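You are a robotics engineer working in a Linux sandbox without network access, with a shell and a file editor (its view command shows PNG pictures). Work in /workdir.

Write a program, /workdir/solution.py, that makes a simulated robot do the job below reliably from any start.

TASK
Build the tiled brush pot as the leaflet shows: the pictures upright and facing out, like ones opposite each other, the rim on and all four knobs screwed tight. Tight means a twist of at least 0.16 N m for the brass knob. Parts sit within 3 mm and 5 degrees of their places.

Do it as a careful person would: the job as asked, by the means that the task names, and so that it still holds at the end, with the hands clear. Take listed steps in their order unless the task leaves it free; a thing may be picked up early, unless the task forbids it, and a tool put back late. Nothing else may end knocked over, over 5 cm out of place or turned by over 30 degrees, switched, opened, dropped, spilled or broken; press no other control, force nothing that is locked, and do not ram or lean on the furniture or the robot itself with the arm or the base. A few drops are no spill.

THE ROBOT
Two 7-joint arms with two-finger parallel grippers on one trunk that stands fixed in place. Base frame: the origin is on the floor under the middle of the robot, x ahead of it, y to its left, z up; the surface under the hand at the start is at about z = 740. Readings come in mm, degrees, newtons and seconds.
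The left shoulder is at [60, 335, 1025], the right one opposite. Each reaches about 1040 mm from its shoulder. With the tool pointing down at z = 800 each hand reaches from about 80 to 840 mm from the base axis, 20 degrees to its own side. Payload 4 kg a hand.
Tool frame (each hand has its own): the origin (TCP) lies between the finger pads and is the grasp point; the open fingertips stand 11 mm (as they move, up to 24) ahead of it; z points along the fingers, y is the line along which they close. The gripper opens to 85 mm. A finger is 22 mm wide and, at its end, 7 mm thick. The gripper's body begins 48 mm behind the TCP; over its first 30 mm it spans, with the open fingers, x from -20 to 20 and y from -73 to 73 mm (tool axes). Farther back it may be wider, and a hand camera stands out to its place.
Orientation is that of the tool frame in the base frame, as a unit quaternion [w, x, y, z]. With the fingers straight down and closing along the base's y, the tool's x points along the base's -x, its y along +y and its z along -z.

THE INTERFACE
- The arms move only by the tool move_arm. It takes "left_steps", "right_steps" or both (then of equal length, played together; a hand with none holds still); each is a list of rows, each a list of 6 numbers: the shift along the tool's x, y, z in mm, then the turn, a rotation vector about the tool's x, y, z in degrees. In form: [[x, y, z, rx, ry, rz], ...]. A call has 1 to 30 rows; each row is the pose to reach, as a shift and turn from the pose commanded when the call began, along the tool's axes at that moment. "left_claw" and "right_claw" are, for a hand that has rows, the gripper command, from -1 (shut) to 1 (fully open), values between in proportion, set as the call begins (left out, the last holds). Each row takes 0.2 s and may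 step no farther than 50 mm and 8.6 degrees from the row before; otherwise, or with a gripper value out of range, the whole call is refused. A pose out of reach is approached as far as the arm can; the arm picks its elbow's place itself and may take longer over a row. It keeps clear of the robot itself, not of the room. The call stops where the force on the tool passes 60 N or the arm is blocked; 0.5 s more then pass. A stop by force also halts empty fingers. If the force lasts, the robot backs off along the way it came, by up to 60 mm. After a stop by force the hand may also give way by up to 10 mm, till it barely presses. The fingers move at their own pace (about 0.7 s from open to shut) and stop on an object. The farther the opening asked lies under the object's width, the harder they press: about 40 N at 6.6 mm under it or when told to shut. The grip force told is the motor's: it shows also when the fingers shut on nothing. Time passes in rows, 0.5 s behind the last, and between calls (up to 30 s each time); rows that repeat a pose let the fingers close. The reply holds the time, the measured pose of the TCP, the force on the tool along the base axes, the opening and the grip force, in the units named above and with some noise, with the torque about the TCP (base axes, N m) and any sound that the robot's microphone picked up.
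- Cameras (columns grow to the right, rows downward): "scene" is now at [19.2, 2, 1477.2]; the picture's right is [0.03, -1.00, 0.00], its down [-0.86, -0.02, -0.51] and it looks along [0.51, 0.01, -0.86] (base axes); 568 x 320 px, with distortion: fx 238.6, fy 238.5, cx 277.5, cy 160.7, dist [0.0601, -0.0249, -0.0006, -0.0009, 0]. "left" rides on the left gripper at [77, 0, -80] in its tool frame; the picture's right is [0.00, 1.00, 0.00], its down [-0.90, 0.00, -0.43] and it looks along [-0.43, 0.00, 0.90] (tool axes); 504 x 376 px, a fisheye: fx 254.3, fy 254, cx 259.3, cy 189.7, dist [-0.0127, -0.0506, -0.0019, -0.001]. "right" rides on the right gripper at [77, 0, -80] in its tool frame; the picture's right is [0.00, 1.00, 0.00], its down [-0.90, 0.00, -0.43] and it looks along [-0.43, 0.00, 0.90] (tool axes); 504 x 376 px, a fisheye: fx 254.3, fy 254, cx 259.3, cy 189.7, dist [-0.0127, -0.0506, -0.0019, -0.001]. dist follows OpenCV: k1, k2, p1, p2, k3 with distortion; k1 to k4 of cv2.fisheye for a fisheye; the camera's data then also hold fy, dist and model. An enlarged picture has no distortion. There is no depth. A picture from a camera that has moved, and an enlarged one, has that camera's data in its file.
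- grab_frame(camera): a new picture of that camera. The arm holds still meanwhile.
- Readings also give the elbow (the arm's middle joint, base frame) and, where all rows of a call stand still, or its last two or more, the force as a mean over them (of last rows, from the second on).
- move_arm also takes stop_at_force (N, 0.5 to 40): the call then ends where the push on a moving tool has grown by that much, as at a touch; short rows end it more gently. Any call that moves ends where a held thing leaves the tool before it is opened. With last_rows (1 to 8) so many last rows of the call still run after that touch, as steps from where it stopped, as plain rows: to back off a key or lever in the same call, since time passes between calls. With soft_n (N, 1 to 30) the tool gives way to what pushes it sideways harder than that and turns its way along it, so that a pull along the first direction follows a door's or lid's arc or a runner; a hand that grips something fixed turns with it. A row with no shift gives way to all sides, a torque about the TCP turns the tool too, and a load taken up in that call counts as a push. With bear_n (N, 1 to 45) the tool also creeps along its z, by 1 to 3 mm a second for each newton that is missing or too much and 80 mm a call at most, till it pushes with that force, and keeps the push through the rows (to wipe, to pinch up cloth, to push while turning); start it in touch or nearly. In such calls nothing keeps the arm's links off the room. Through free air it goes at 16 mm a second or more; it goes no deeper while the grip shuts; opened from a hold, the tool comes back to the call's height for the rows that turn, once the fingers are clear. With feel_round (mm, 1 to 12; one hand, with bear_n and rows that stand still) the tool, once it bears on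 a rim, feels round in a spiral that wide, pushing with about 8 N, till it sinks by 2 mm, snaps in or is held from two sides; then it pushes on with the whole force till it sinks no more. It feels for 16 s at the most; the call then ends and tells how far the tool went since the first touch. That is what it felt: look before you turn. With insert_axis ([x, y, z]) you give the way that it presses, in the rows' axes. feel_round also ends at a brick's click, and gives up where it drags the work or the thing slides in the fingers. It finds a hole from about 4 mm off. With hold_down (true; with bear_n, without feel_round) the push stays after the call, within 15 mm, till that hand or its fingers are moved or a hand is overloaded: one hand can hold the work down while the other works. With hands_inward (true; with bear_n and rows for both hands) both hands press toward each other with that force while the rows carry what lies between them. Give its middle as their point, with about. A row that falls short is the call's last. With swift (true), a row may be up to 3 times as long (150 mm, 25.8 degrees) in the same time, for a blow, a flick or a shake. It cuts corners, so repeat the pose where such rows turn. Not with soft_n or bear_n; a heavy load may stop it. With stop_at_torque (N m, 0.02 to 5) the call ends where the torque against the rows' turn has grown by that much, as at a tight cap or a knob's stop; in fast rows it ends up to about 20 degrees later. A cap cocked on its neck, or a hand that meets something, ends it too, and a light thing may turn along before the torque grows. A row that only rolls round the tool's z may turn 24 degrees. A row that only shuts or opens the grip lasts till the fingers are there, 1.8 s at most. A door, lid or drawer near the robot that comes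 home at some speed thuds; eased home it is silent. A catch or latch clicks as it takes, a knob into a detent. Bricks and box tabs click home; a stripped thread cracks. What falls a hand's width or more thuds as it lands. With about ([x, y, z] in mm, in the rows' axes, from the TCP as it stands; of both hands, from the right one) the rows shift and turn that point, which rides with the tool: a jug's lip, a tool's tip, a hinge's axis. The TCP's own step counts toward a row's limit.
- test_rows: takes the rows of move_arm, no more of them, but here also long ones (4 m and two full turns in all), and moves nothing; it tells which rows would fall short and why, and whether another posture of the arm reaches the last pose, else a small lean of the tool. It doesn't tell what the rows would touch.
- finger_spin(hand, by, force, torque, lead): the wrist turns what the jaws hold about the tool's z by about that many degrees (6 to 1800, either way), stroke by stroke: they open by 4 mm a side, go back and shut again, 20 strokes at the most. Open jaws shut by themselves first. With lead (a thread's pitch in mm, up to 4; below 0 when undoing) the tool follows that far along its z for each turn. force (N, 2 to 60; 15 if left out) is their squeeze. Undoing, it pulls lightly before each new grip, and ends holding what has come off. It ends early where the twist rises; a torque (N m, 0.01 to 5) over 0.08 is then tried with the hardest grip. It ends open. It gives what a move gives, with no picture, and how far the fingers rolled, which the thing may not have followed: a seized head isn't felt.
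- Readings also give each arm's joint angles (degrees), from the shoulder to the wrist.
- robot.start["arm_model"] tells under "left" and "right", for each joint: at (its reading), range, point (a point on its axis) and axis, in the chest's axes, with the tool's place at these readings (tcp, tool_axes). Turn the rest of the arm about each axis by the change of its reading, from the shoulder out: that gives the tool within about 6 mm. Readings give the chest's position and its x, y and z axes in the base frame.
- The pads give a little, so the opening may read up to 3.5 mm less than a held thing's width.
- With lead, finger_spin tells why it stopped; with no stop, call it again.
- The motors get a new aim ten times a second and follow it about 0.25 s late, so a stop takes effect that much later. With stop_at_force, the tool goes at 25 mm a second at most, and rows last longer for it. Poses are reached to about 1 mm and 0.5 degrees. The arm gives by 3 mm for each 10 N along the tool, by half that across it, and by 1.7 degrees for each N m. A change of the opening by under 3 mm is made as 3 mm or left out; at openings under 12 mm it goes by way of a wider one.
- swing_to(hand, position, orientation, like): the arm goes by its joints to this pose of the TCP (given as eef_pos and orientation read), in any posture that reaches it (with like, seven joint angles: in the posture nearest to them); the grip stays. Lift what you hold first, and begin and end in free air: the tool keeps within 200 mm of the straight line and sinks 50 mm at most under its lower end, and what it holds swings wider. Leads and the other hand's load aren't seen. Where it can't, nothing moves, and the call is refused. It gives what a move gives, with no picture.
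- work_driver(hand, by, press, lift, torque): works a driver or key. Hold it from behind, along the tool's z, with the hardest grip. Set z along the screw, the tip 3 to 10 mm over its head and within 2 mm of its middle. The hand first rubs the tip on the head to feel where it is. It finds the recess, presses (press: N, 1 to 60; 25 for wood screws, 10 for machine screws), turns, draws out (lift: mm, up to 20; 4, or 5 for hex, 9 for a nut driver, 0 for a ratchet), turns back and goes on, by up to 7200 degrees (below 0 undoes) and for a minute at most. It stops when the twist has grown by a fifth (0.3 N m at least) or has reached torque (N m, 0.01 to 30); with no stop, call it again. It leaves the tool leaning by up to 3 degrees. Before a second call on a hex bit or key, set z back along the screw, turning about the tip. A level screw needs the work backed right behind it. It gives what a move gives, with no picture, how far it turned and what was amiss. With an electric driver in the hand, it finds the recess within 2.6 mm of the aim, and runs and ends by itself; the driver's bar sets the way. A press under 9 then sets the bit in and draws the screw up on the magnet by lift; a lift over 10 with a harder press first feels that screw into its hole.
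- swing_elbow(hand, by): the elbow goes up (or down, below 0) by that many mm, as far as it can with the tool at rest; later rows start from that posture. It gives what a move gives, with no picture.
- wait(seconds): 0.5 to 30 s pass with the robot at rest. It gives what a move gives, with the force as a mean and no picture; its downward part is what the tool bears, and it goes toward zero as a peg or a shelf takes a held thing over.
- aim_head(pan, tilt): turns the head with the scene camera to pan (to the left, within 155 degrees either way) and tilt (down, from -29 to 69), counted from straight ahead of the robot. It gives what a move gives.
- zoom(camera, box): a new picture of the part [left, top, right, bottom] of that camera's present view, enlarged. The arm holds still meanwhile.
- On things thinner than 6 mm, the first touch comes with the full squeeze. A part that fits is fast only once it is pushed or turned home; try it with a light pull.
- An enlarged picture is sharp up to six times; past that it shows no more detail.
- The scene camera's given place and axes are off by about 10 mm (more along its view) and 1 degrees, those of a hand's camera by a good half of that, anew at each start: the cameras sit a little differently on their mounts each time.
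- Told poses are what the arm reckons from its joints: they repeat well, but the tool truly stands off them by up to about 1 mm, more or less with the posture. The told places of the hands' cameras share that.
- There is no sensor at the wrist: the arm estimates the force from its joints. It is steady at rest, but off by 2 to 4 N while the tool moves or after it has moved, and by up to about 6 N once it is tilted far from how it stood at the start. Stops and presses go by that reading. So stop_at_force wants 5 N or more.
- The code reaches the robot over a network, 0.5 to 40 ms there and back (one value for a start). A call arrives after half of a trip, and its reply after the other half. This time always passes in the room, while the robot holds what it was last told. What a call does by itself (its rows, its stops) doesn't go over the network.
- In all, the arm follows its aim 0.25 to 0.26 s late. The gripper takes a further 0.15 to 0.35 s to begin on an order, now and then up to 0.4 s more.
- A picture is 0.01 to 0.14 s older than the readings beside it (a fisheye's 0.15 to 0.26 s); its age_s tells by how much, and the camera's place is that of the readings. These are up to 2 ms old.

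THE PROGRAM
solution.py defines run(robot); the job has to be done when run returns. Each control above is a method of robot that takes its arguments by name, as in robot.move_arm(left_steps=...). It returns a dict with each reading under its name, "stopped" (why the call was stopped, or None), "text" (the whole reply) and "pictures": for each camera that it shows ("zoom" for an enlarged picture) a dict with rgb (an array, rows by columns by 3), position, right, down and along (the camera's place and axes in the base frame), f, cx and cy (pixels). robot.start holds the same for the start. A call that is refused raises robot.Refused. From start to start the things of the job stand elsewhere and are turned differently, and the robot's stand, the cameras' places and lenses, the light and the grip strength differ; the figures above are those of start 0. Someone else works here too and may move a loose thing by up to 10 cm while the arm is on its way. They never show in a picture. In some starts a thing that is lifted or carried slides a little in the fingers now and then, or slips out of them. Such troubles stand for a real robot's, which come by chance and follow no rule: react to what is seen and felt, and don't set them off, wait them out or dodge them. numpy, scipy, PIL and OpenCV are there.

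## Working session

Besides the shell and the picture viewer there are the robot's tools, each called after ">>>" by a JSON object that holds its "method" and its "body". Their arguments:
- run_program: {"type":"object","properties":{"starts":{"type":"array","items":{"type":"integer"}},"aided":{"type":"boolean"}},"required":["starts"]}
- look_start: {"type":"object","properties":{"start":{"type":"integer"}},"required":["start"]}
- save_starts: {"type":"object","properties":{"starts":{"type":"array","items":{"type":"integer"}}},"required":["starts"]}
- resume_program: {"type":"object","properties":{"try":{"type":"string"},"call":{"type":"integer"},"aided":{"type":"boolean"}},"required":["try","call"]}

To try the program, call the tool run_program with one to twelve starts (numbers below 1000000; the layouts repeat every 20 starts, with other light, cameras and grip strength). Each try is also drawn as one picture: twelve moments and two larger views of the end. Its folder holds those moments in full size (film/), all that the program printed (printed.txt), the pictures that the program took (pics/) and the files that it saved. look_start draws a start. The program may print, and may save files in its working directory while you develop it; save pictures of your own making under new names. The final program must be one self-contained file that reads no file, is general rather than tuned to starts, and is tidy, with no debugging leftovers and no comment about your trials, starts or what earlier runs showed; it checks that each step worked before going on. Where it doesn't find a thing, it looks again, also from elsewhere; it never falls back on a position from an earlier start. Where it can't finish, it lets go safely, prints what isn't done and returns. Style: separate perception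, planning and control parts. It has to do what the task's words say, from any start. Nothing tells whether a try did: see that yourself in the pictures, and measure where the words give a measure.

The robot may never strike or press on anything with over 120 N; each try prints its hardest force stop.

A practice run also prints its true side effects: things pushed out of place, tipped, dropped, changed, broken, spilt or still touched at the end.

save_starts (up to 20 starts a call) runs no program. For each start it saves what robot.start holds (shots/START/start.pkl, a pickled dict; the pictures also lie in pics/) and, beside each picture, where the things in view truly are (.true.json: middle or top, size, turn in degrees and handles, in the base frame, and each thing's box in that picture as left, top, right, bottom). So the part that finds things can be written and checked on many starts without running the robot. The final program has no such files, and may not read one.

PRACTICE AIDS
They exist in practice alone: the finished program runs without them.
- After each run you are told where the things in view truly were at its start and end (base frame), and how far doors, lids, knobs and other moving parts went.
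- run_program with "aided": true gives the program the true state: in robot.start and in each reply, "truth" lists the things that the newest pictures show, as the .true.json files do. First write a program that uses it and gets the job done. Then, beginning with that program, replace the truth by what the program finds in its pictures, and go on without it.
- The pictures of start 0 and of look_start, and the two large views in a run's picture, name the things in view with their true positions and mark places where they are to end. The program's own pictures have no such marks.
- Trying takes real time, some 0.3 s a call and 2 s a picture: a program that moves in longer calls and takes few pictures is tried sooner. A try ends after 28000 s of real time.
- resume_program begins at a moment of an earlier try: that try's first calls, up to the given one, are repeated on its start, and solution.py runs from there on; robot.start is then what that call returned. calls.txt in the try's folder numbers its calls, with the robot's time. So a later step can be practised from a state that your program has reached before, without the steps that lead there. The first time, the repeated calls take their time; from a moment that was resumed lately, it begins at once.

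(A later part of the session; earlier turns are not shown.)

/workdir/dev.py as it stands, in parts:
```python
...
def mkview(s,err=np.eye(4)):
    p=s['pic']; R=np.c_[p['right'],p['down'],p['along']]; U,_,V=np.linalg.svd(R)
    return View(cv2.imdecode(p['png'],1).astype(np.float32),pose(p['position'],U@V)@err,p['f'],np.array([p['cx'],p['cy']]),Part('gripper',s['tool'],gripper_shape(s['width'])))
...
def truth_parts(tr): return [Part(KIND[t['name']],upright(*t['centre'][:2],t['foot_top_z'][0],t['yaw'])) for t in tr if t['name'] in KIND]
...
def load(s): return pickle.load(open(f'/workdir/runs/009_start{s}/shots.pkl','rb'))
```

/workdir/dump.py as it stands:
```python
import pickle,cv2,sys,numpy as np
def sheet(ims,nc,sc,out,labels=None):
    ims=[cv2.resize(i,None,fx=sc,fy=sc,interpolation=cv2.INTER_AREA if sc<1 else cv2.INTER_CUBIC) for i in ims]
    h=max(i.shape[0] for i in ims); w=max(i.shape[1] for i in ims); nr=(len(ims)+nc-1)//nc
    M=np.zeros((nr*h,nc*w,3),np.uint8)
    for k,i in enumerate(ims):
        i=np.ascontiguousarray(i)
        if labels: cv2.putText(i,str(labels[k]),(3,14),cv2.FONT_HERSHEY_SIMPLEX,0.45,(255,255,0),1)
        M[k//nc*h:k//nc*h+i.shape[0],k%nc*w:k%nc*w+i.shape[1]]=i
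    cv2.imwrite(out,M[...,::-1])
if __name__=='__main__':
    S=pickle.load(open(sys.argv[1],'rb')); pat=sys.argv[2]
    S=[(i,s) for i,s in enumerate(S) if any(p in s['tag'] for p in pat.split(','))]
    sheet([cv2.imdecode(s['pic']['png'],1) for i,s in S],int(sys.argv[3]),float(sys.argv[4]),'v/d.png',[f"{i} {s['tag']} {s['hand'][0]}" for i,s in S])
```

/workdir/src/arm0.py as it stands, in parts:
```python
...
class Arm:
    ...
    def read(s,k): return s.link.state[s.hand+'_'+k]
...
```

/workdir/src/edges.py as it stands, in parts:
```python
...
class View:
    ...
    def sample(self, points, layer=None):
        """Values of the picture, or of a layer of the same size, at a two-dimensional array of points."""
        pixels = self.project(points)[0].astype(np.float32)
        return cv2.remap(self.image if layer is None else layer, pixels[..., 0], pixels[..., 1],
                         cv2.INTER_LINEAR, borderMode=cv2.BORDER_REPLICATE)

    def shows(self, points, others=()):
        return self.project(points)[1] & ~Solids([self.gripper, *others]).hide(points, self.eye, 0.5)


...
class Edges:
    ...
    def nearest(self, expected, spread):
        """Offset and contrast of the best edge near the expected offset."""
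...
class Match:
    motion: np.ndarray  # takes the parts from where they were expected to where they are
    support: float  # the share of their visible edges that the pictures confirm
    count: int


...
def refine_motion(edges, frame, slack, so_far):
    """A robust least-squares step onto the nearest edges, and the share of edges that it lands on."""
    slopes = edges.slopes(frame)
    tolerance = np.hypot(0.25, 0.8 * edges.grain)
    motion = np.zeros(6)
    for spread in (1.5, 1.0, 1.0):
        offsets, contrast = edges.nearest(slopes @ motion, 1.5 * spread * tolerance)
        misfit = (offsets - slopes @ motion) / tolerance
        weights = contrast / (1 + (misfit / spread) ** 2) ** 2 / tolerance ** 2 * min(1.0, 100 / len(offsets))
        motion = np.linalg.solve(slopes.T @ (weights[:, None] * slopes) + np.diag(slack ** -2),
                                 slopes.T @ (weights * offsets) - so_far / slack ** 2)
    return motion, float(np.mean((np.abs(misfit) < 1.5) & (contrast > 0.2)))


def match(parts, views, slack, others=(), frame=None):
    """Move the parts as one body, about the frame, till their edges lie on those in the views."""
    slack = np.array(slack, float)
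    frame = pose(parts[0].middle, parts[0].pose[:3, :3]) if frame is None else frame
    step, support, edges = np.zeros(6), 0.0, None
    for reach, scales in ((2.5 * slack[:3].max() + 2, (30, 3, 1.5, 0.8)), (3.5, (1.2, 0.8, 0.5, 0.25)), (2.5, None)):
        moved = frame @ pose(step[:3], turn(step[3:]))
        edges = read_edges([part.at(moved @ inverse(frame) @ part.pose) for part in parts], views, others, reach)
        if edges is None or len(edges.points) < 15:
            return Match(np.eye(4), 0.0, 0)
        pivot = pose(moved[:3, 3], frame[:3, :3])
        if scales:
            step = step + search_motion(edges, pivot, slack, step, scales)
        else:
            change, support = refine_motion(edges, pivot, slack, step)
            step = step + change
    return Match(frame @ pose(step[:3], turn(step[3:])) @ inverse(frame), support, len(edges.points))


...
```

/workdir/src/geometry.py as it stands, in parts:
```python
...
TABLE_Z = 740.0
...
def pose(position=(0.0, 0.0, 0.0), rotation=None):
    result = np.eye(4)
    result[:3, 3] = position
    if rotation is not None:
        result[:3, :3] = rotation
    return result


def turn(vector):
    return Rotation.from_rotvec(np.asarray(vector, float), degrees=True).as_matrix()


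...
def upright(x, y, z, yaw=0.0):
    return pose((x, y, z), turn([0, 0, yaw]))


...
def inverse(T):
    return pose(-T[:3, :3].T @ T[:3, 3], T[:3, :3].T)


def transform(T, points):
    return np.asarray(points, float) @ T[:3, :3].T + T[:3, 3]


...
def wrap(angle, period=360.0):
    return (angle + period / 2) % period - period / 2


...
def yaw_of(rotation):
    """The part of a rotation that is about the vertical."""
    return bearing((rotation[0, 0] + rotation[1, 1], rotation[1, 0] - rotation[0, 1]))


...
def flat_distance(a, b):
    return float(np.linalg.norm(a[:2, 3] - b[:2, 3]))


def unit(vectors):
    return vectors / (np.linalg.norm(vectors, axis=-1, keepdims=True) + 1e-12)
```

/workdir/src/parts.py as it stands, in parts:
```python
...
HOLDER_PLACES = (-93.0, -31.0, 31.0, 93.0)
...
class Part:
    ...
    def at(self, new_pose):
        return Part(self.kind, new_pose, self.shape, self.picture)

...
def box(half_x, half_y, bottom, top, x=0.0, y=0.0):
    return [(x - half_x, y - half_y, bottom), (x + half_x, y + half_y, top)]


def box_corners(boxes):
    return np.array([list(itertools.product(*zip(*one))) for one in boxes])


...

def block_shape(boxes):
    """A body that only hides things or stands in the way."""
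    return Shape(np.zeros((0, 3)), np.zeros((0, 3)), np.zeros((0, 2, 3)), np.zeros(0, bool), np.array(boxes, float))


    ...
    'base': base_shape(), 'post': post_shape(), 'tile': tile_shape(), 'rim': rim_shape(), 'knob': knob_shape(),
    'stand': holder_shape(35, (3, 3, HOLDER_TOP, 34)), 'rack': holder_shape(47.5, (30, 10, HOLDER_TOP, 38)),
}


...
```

View /workdir/v/d.png

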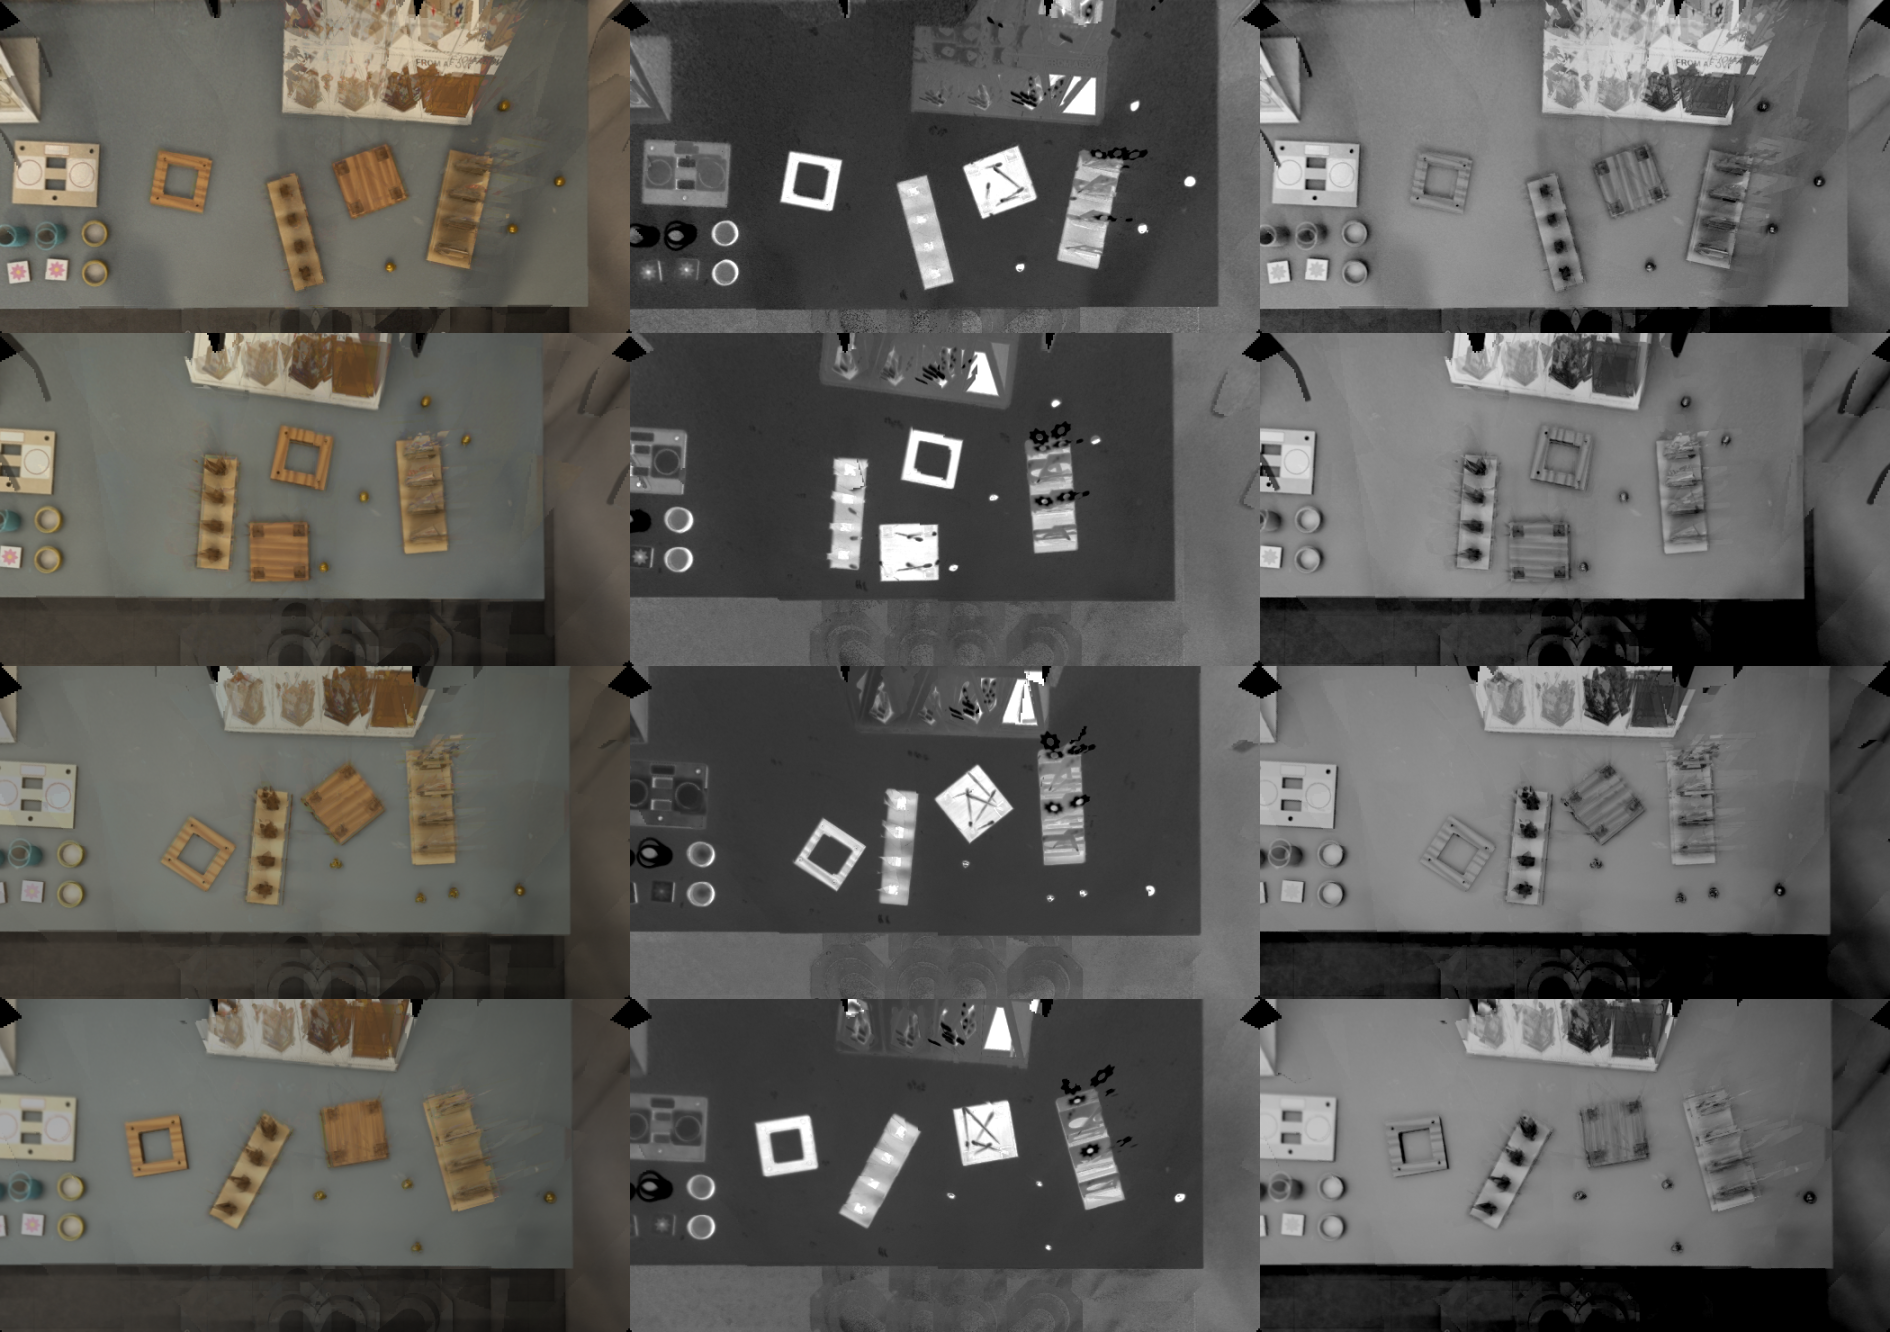

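```bash
cd /workdir; cat > t6.py <<'E'
from dev import *
from scipy.optimize import minimize
import warnings; warnings.simplefilter('ignore')
ERR=pickle.load(open('v/err.pkl','rb')); ims=[]
for st,(x0,y0,yaw) in((1,(675,-130,-4)),(8,(790,-20,-1))):
    vs=[mkview(s,ERR[st,s['hand']]) for s in load(st) if s['tag']=='survey']
    def rect(q,U,V):
        F=upright(q[0],y0,740,q[1])@pose((0,0,0),turn([0,-q[2],0])); P=transform(F,np.dstack([V,U,0*U])); o=[]
        for v in vs:
            ok=v.shows(P.reshape(-1,3)).reshape(U.shape)&(transform(inverse(F),v.eye)[2]>0); c=v.sample(P)
            o.append(np.where(ok[...,None],c/np.mean(v.image),np.nan))
        return np.array(o)
    U,V=np.meshgrid(np.arange(170,-170,-4.),np.arange(150,10,-4.))
    f=lambda q:np.nanmean(np.nanstd(np.log(rect(q,U,V)+.05),0))
    q=min(([x,yaw,a] for x in range(x0-15,x0+16,5) for a in range(40,80,5)),key=f); q=minimize(f,q,method='Nelder-Mead',options=dict(maxfev=120)).x; print(st,q)
    U,V=np.meshgrid(np.arange(300,-300,-1.),np.arange(360,-40,-1.))
    im=np.clip(np.nan_to_num(np.nanmedian(rect(q,U,V),0))*90,0,255).astype(np.uint8); im[10::50,::3]=255; im[::3,::50]=255; ims.append(im)
sheet(ims,2,1,'v/d.png')
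E
python t6.py
```

```text
1 [667.52  -4.09  59.58]
8 [789.5   -1.06  60.41]
```

View /workdir/v/d.png

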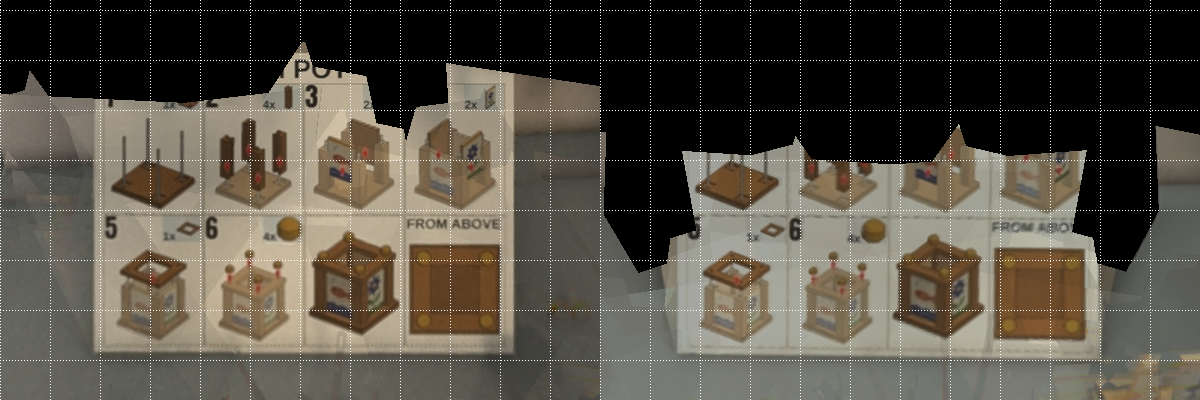

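```bash
cd /workdir; python - <<'E'
s=open('src/parts.py').read()
s=s.replace("""def block_shape(boxes):""","""def leaflet_shape():
    \"\"\"A tent card that rises at 60 degrees from a foot line along y.\"\"\"
    levels = np.arange(0, 280, 20)
    return block_shape([box(160 - z / 1.75, 212, z, z + 20, x=157) for z in levels])


def block_shape(boxes):""")
s=s.replace("""HOLDER_TOP, 38)),
}""","""HOLDER_TOP, 38)),
    'leaflet': leaflet_shape(),
}""")
open('src/parts.py','w').write(s)
E
cat > src/survey.py <<'E'


# ======================================================================================
# Perception, 2: finding things on the table
# ======================================================================================

CELL = 2.0
MAP_X, MAP_Y = np.meshgrid(np.arange(200, 940, CELL), np.arange(-700, 700, CELL), indexing='ij')

# A footprint: its half sizes, those of its window, and the turn after which it looks the same
FOOTPRINTS = {
    'base': ((64, 64), None, 90), 'rim': ((60, 60), (35, 35), 90), 'knob': ((7, 7), None, 1),
    'stand': ((35, 125), None, 180), 'rack': ((47.5, 125), None, 180),
}


class TableMap:
    """The table from above. Only what several views agree on is kept, so tall things do not smear."""

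    def __init__(self, views, held=()):
        cells = np.dstack([MAP_X, MAP_Y, np.full(MAP_X.shape, TABLE_Z + 8)])
        warmth, light = zip(*(self.layers(view, cells, held) for view in views))
        self.seen = np.isfinite(warmth).any(0)
        self.wood = np.clip((self.agreed(warmth) - 0.15) / 0.2, 0, 1)
        self.paper = np.clip((self.agreed(light) - 0.1) / 0.2, 0, 1)

    @staticmethod
    def layers(view, cells, held):
        """How much redder and how much lighter than the bare table each cell looks."""
        coarse = cells[::5, ::5]
        shown = view.shows(coarse.reshape(-1, 3), held).reshape(coarse.shape[:2])
        shown = ndimage.binary_erosion(shown, border_value=1).repeat(5, 0).repeat(5, 1)
        colour = np.log(view.sample(cells) + 4)
        warmth, light = colour[..., 0] - colour[..., 2], colour.mean(2)
        middle = shown & (MAP_X > 340) & (MAP_X < 700) & (np.abs(MAP_Y) < 480)
        if not middle.any():
            return np.full(shown.shape, np.inf), np.full(shown.shape, np.inf)
        warmth -= np.percentile(warmth[middle], 35)
        light -= np.median(light[middle & (np.abs(warmth) < 0.08)])
        return np.where(shown, warmth, np.inf), np.where(shown, light, np.inf)

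    @staticmethod
    def agreed(layers):
        """The lower quartile over the views that show a cell."""
        rank = np.isfinite(layers).sum(0) // 4
        values = np.take_along_axis(np.sort(layers, axis=0), rank[None], axis=0)[0]
        return np.where(np.isfinite(values), values, 0).astype(np.float32)

    @staticmethod
    def best_place(layer, pattern, size, yaws):
        """Where a pattern, a function that says what is inside and outside it, fits the layer best."""
        steps = np.arange(-size, size + 1, CELL)
        x, y = np.meshgrid(steps, steps, indexing='ij')
        best = (-np.inf, None)
        for yaw in yaws:
            cos, sin = np.cos(np.radians(yaw)), np.sin(np.radians(yaw))
            inside, outside = pattern(cos * x + sin * y, cos * y - sin * x)
            kernel = (inside / inside.sum() - outside / outside.sum()).astype(np.float32)
            scores = cv2.filter2D(layer, -1, kernel, borderType=cv2.BORDER_CONSTANT)
            cell = np.unravel_index(np.argmax(scores), scores.shape)
            if scores[cell] > best[0]:
                best = (scores[cell], upright(MAP_X[cell], MAP_Y[cell], TABLE_Z, yaw))
        return best

    def take(self, kind):
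        """The best wood-coloured footprint of this kind, if there is one; it is then rubbed out."""
        (half_x, half_y), window, period = FOOTPRINTS[kind]
        gap = 9 if kind == 'knob' else 2

        def pattern(x, y):
            beyond = np.maximum(np.abs(x) - half_x, np.abs(y) - half_y)
            hollow = (np.abs(x) < window[0]) & (np.abs(y) < window[1]) if window else np.zeros(x.shape, bool)
            return (beyond < 0) & ~hollow, ((beyond > gap) & (beyond < gap + 10)) | hollow

        size = 2 * round(np.hypot(half_x + gap + 10, half_y + gap + 10) / 2)
        score, place = self.best_place(self.wood, pattern, size, np.arange(0, period, 3))
        if score < 0.5:
            return None
        part = Part(kind, place)
        self.rub_out(part, 5)
        return part

    def take_leaflets(self):
        """Tent cards, by the long bright foot that they turn to the robot."""
        def pattern(x, y):
            span = np.abs(y) < 210
            beside = (np.abs(y) > 214) & (np.abs(y) < 240) & (x > 0) & (x < 30)
            return span & (x > 0) & (x < 30), (span & (x < -4) & (x > -24)) | beside

        leaflets = []
        for _ in range(2):
            layer = np.maximum(self.paper, 0.7 * self.wood)
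            score, place = self.best_place(layer, pattern, 244, np.arange(-30, 31, 2))
            if score > 0.55 - 0.3 * len(leaflets):
                leaflets.append(Part('leaflet', place))
                self.rub_out(leaflets[-1], 8)
        return leaflets

    def rub_out(self, part, margin):
        low, high = part.shape.boxes[:, 0].min(0) - margin, part.shape.boxes[:, 1].max(0) + margin
        cells = transform(inverse(part.pose), np.dstack([MAP_X, MAP_Y, np.full(MAP_X.shape, TABLE_Z + 8)]))
        covered = np.all((cells > low) & (cells < high), axis=2)
        self.wood[covered] = self.paper[covered] = 0


def picture_on(tile, views, others):
    """Which picture the views show on the tile's -y face: a red fish, a blue flower or none."""
    x, z = np.meshgrid(np.linspace(-26, 26, 27), np.linspace(48, 84, 19))
    points = transform(tile.pose, np.dstack([x, np.full(x.shape, -3.6), z]))
    colours = []
    for view in views:
        if unit(view.eye - tile.middle) @ tile.pose[:3, 1] < -0.12:
            colours.append(view.sample(points).reshape(-1, 3)[view.shows(points.reshape(-1, 3), others)])
    if sum(map(len, colours)) < 200:
        return None
    red, green, blue = np.log(np.concatenate(colours) + 4).T
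    fish, flower = np.mean(red - green > 0.6), np.mean(blue - red > 0.25)
    if max(fish, flower) < 0.07:
        return None
    return 'fish' if fish > flower else 'flower'
E
cat > t7.py <<'E'
from dev import *
ERR=pickle.load(open('v/err.pkl','rb')); ims=[]
TableMap._bp=staticmethod(TableMap.best_place)
def bp(*a):
    r=TableMap._bp(*a); SC.append(round(float(r[0]),2)); return r
TableMap.best_place=staticmethod(bp)
for st in(1,2,3,4,8,12):
    A=load(st); S=[s for s in A if s['tag']=='survey']; vs=[mkview(s,ERR[st,s['hand']]) for s in S]; SC=[]
    T={(p.kind,*p.pose[:2,3]):p for s in S for p in truth_parts(s['truth'])}.values()
    t=time.time(); M=TableMap(vs); w=M.wood.copy(); pa=M.paper.copy()
    ps=M.take_leaflets()+[M.take(k) for k in('base','stand','rack','rim','knob','knob','knob','knob','knob')]; ps=[p for p in ps if p]
    print(st,SC,round(time.time()-t,1))
    im=np.ascontiguousarray((np.dstack([w,np.maximum(w*.6,pa),pa])*200).astype(np.uint8)); out=[]
    for p in ps:
        c=transform(p.pose,box_corners([[p.shape.boxes[:,0].min(0),p.shape.boxes[:,1].max(0)]])[0])
        cv2.polylines(im,[cv2.convexHull(((c[:,1::-1]-[-700,200])/2).astype(np.int32))],True,(0,255,0))
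        if p.kind=='leaflet': continue
        m=match([p],vs,ON_TABLE); p.pose=m.motion@p.pose; q=min((q for q in T if q.kind==p.kind),key=lambda q:flat_distance(q.pose,p.pose))
        out.append(f'{p.kind} {m.support:.2f} e{flat_distance(p.pose,q.pose):.1f}')
    print('   ',*out); ims.append(im[::-1,::-1]); t=time.time()
    stand=[p for p in ps if p.kind=='stand'][0]; rack=[p for p in ps if p.kind=='rack'][0]
    for kind,h,yaws in(('post',stand,(0,90,180,270)),('tile',rack,(0,))):
        row=[Part(kind,h.pose@upright(0,y,12)) for y in HOLDER_PLACES]; out=[]
        for p in row:
            oth=[o for o in row+ps if o is not p]; q=min((q for q in T if q.kind==kind),key=lambda q:flat_distance(q.pose,p.pose))
            c=[p.at(p.pose@upright(0,0,0,y)) for y in yaws]; c.sort(key=lambda r:abs(wrap(yaw_of(r.pose)-yaw_of(q.pose))))
            out.append([round(match([r],vs,(2,2,1,1,1,3),oth).support,2) for r in c])
            if kind=='tile':
                rv=[mkview(s,ERR[st,'right']) for s in A if s['tag']=='rack']
                out[-1]+=[picture_on(p.at(p.pose@upright(0,0,0,y)),V,oth) for V in(vs,rv) for y in(0,180)]
        print('   ',out,round(time.time()-t,1))
    print('    empty',[round(match([Part(k,h.pose@upright(0,y,12))],vs,(2,2,1,1,1,3),ps).support,2) for k,h in(('post',stand),('tile',rack)) for y in(-62,0,62)])
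sheet(ims,3,0.9,'v/d.png')
E
python t7.py
```

```text
1 [0.7, 0.58, 0.96, 0.98, 0.93, 0.13, 1.0, 1.0, 1.0, 1.0, 0.89] 3.0
    base 0.96 e0.8 stand 0.94 e0.7 rack 0.96 e0.2 knob 0.98 e0.9 knob 1.00 e1.9 knob 1.00 e1.4 knob 1.00 e1.7 knob 0.99 e469.2
    [[0.98, 0.96, 0.97, 0.92], [0.98, 0.92, 0.97, 0.91], [0.98, 0.95, 0.95, 0.93], [0.96, 0.95, 0.93, 0.92]] 5.4
    [[1.0, None, 'flower', None, 'flower'], [0.96, None, None, None, 'fish'], [0.97, None, None, None, 'flower'], [0.98, None, None, None, None]] 6.5
    empty [0.75, 0.7, 0.73, 0.72, 0.82, 0.73]
2 [0.76, 0.28, 0.94, 0.98, 0.95, 0.17, 1.0, 1.0, 1.0, 1.0, 0.93] 3.0Traceback (most recent call last):
  File "/workdir/t7.py", line 18, in <module>
    m=match([p],vs,ON_TABLE); p.pose=m.motion@p.pose; q=min((q for q in T if q.kind==p.kind),key=lambda q:flat_distance(q.pose,p.pose))
                                                        ~~~^^^^^^^^^^^^^^^^^^^^^^^^^^^^^^^^^^^^^^^^^^^^^^^^^^^^^^^^^^^^^^^^^^^^^^^^^^^^
ValueError: min() iterable argument is empty
```

View /workdir/v/d.png

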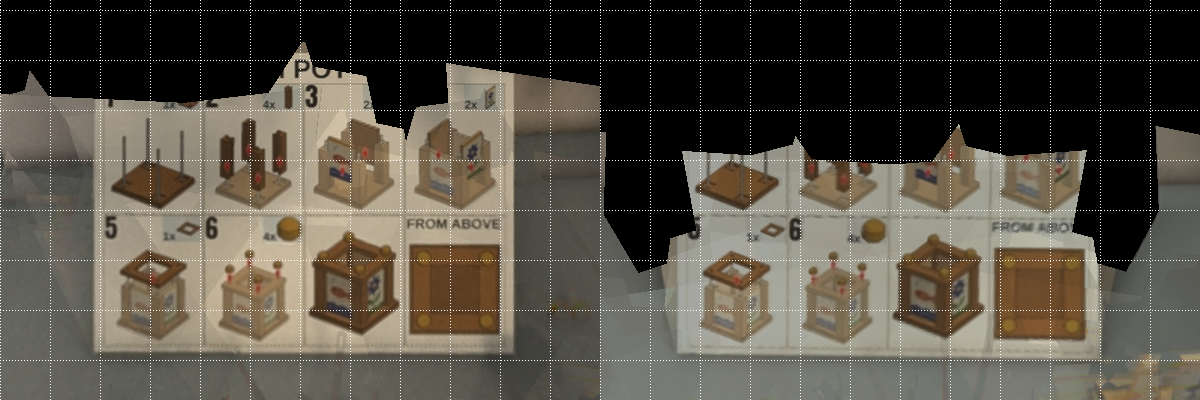

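```bash
cd /workdir; python - <<'E'
s=open('src/edges.py').read()
s=s.replace("""    return motion, float(np.mean((np.abs(misfit) < 1.5) & (contrast > 0.2)))""","""    agreement = []
    for aside in (0.0, -2.5, 2.5):
        expected = slopes @ motion + aside * tolerance
        offsets, contrast = edges.nearest(expected, tolerance)
        agreement.append(np.mean(contrast * np.exp(-0.5 * ((offsets - expected) / (0.8 * tolerance)) ** 2)))
    return motion, float(agreement[0] - np.mean(agreement[1:]))""")
s=s.replace("and the share of edges that it lands on","and how much better than chance it lands on them").replace("# the share of their visible edges that the pictures confirm","# how clearly the pictures show their edges there, from about 0 to 1")
s=s.replace("(2.5, None))","(3.5, None))")
open('src/edges.py','w').write(s)
s=open('t7.py').read()
s=s.replace("if q.kind==p.kind),key=lambda q:flat_distance(q.pose,p.pose))\n        out","if q.kind==p.kind),key=lambda q:flat_distance(q.pose,p.pose),default=p)\n        out").replace("if q.kind==kind),key=lambda q:flat_distance(q.pose,p.pose))","if q.kind==kind),key=lambda q:flat_distance(q.pose,p.pose),default=p)")
s=s.replace("for s in S for p in truth","for s in A[:18] for p in truth")
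open('t7.py','w').write(s)
E
python t7.py
```

```text
1 [0.7, 0.58, 0.96, 0.98, 0.93, 0.13, 1.0, 1.0, 1.0, 1.0, 0.89] 2.9
    base 0.55 e0.7 stand 0.57 e0.6 rack 0.62 e0.2 knob 0.45 e1.0 knob 0.47 e2.5 knob 0.59 e1.3 knob 0.62 e1.7 knob 0.46 e469.3
    [[0.54, 0.46, 0.43, 0.34], [0.55, 0.42, 0.49, 0.36], [0.57, 0.5, 0.48, 0.4], [0.52, 0.46, 0.47, 0.4]] 4.9
    [[0.55, None, 'flower', None, 'flower'], [0.49, None, None, None, 'fish'], [0.51, None, None, None, 'flower'], [0.59, None, None, None, None]] 5.9
    empty [0.06, 0.08, 0.15, 0.18, 0.11, 0.11]
2 [0.76, 0.28, 0.94, 0.98, 0.95, 0.17, 1.0, 1.0, 1.0, 1.0, 0.93] 2.9
    base 0.45 e0.3 stand 0.52 e0.6 rack 0.48 e0.8 knob 0.52 e1.8 knob 0.56 e1.8 knob 0.57 e2.3 knob 0.60 e2.2 knob 0.51 e410.7
    [[0.41, 0.34, 0.38, 0.31], [0.28, 0.25, 0.23, 0.19], [0.32, 0.22, 0.26, 0.17], [0.28, 0.26, 0.28, 0.23]] 5.1
    [[0.47, None, 'flower', None, 'flower'], [0.47, None, None, None, 'fish'], [0.46, None, None, None, 'flower'], [0.49, None, None, None, None]] 6.1
    empty [0.09, 0.1, 0.03, 0.08, 0.06, 0.01]
3 [0.77, 0.31, 0.45, 0.94, 0.17, 0.26, 1.0, 1.0, 0.95, 0.88, 0.87] 2.9
    stand 0.47 e0.5 knob 0.57 e1.4 knob 0.62 e1.6 knob 0.48 e228.5 knob 0.23 e150.5 knob 0.31 e68.8Traceback (most recent call last):
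  File "/workdir/t7.py", line 21, in <module>
    stand=[p for p in ps if p.kind=='stand'][0]; rack=[p for p in ps if p.kind=='rack'][0]
                                                      ~~~~~~~~~~~~~~~~~~~~~~~~~~~~~~~~~^^^
IndexError: list index out of range
```

View /workdir/v/d.png

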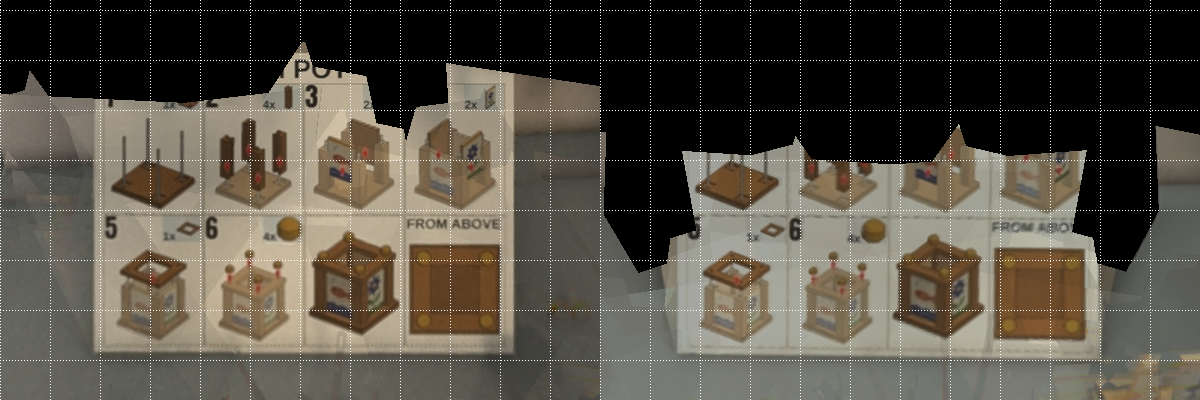

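```bash
cd /workdir; python - <<'E'
s=open('src/survey.py').read()
a=s.index("    def take_leaflets"); b=s.index("    def rub_out")
s=s[:a]+'''    def take_leaflet(self):
        """The tent card, by the long bright foot that it turns to the robot."""
        def pattern(x, y):
            span = np.abs(y) < 210
            beside = (np.abs(y) > 214) & (np.abs(y) < 240) & (x > 0) & (x < 30)
            return span & (x > 0) & (x < 30), (span & (x < -4) & (x > -24)) | beside

        score, place = self.best_place(np.maximum(self.paper, self.wood), pattern, 244, np.arange(-30, 31, 2))
        return self.rub_out(Part('leaflet', place), 8) if score > 0.5 else None

'''+s[b:]
s=s.replace("""        if score < 0.5:
            return None
        part = Part(kind, place)
        self.rub_out(part, 5)
        return part
""","""        return self.rub_out(Part(kind, place), 5) if score > 0.6 else None
""")
s=s.replace("""self.paper[covered] = 0
""","""self.paper[covered] = 0
        return part
""")
s=s.replace("""        self.seen = np.isfinite(warmth).any(0)
        self.wood = np.clip((self.agreed(warmth) - 0.15) / 0.2, 0, 1)
""","""        self.warmth = self.agreed(warmth)
        self.wood = np.clip((self.warmth - 0.15) / 0.2, 0, 1)
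""")
open('src/survey.py','w').write(s)
s=open('t7.py').read()
s=s.replace("ps=M.take_leaflets()+[M.take(k) for k in('base','stand','rack','rim','knob','knob','knob','knob','knob')]","ps=[M.take(k) for k in('base','stand','rack','rim')]+[M.take_leaflet()]+[M.take('knob') for k in range(7)]")
s=s.replace("e{flat_distance(p.pose,q.pose):.1f}')","e{flat_distance(p.pose,q.pose):.1f}'+(f' w{M.warmth[np.hypot(MAP_X-p.pose[0,3],MAP_Y-p.pose[1,3])<8].mean():.2f}' if p.kind=='knob' else ''))")
s=s.replace("        for p in row:","        for p in row[:4 if kind=='post' or st in(3,12) else 0]:")
open('t7.py','w').write(s)
E
python t7.py
```

```text
1 [0.96, 0.98, 0.93, 0.92, 0.75, 1.0, 1.0, 1.0, 1.0, 0.72, 0.69, 0.69] 2.8
    base 0.55 e0.7 stand 0.57 e0.6 rack 0.62 e0.2 rim 0.72 e0.8 knob 0.45 e1.0 w1.22 knob 0.47 e2.5 w1.16 knob 0.59 e1.3 w1.24 knob 0.62 e1.7 w1.25 knob 0.51 e841.8 w0.08 knob 0.24 e677.9 w0.17 knob 0.40 e756.8 w0.08
    [[0.54, 0.46, 0.43, 0.34], [0.55, 0.42, 0.49, 0.36], [0.57, 0.5, 0.48, 0.4], [0.52, 0.46, 0.47, 0.4]] 5.1
    [] 5.1
    empty [0.06, 0.08, 0.15, 0.18, 0.11, 0.11]
2 [0.94, 0.98, 0.95, 0.89, 0.79, 1.0, 1.0, 1.0, 1.0, 0.79, 0.78, 0.77] 2.7
    base 0.45 e0.3 stand 0.52 e0.6 rack 0.48 e0.8 rim 0.62 e0.9 knob 0.52 e1.8 w1.01 knob 0.56 e1.8 w1.15 knob 0.57 e2.3 w1.20 knob 0.60 e2.2 w1.03 knob 0.25 e671.6 w0.13 knob 0.24 e688.8 w0.17 knob 0.30 e690.7 w0.32
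    [[0.41, 0.34, 0.38, 0.31], [0.28, 0.25, 0.23, 0.19], [0.32, 0.22, 0.26, 0.17], [0.28, 0.26, 0.28, 0.23]] 5.3
    [] 5.3
    empty [0.09, 0.1, 0.03, 0.08, 0.06, 0.01]
3 [0.99, 0.95, 0.78, 0.91, 0.79, 1.0, 1.0, 1.0, 1.0, 0.81, 0.78, 0.78] 2.6
    base 0.46 e0.6 stand 0.47 e0.5 rack 0.54 e1.9 rim 0.65 e0.8 knob 0.41 e0.3 w1.04 knob 0.58 e0.2 w0.92 knob 0.57 e1.4 w1.05 knob 0.62 e1.6 w1.06 knob 0.40 e581.4 w0.18 knob 0.24 e599.0 w0.15 knob 0.27 e601.3 w0.15
    [[0.44, 0.41, 0.39, 0.33], [0.43, 0.35, 0.36, 0.27], [0.46, 0.4, 0.37, 0.31], [0.45, 0.38, 0.4, 0.33]] 5.5
    [[0.52, None, 'flower', None, 'flower'], [0.52, None, None, None, 'fish'], [0.59, None, 'flower', None, 'flower'], [0.49, None, None, None, None]] 6.5
    empty [0.21, 0.14, 0.06, 0.17, 0.1, 0.09]
4 [0.94, 0.97, 0.7, 0.89, 0.74, 1.0, 1.0, 1.0, 0.98, 0.78, 0.76, 0.74] 2.5
    base 0.55 e1.2 stand 0.48 e0.9 rack 0.53 e1.2 rim 0.67 e0.7 knob 0.57 e3.2 w0.87 knob 0.64 e2.0 w0.75 knob 0.59 e1.1 w0.83 knob 0.46 e3.1 w0.89 knob 0.25 e628.6 w0.14 knob 0.34 e191.4 w0.72 knob 0.27 e629.1 w0.19
    [[0.47, 0.45, 0.42, 0.38], [0.47, 0.38, 0.39, 0.3], [0.46, 0.41, 0.35, 0.31], [0.49, 0.41, 0.47, 0.39]] 5.6
    [] 5.6
    empty [0.16, 0.09, 0.09, 0.19, 0.14, 0.11]
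8 [0.95, 0.91, 0.86, 0.95, 0.65, 0.98, 0.95, 0.93, 0.93, 0.68, 0.65, 0.58] 2.4
    base 0.54 e1.9 stand 0.51 e0.8 rack 0.56 e2.0 rim 0.63 e0.5 knob 0.63 e2.5 w1.03 knob 0.54 e2.1 w0.89 knob 0.59 e1.7 w0.85 knob 0.58 e0.8 w0.82 knob 0.35 e565.5 w0.09 knob 0.27 e553.4 w0.08
    [[0.55, 0.49, 0.47, 0.4], [0.53, 0.43, 0.45, 0.36], [0.56, 0.47, 0.48, 0.39], [0.5, 0.4, 0.44, 0.33]] 5.4
    [] 5.4
    empty [0.15, 0.08, 0.1, 0.18, 0.11, 0.08]
12 [0.95, 0.94, 0.85, 0.94, 0.66, 0.99, 0.98, 0.98, 0.97, 0.71, 0.67, 0.66] 2.4
    base 0.36 e1.3 stand 0.39 e0.6 rack 0.52 e1.1 rim 0.58 e1.6 knob 0.60 e1.1 w1.02 knob 0.28 e0.6 w0.78 knob 0.41 e0.9 w0.71 knob 0.29 e2.3 w0.64 knob 0.36 e535.7 w0.18 knob 0.25 e545.4 w0.13 knob 0.31 e573.4 w0.29
    [[0.36, 0.33, 0.33, 0.29], [0.33, 0.29, 0.27, 0.23], [0.21, 0.19, 0.17, 0.17], [0.2, 0.19, 0.16, 0.1]] 5.6
    [[0.47, None, 'flower', None, 'flower'], [0.41, None, None, None, 'fish'], [0.41, None, None, None, None], [0.41, None, None, None, None]] 6.6
    empty [0.16, 0.07, 0.16, 0.11, 0.11, 0.04]
```

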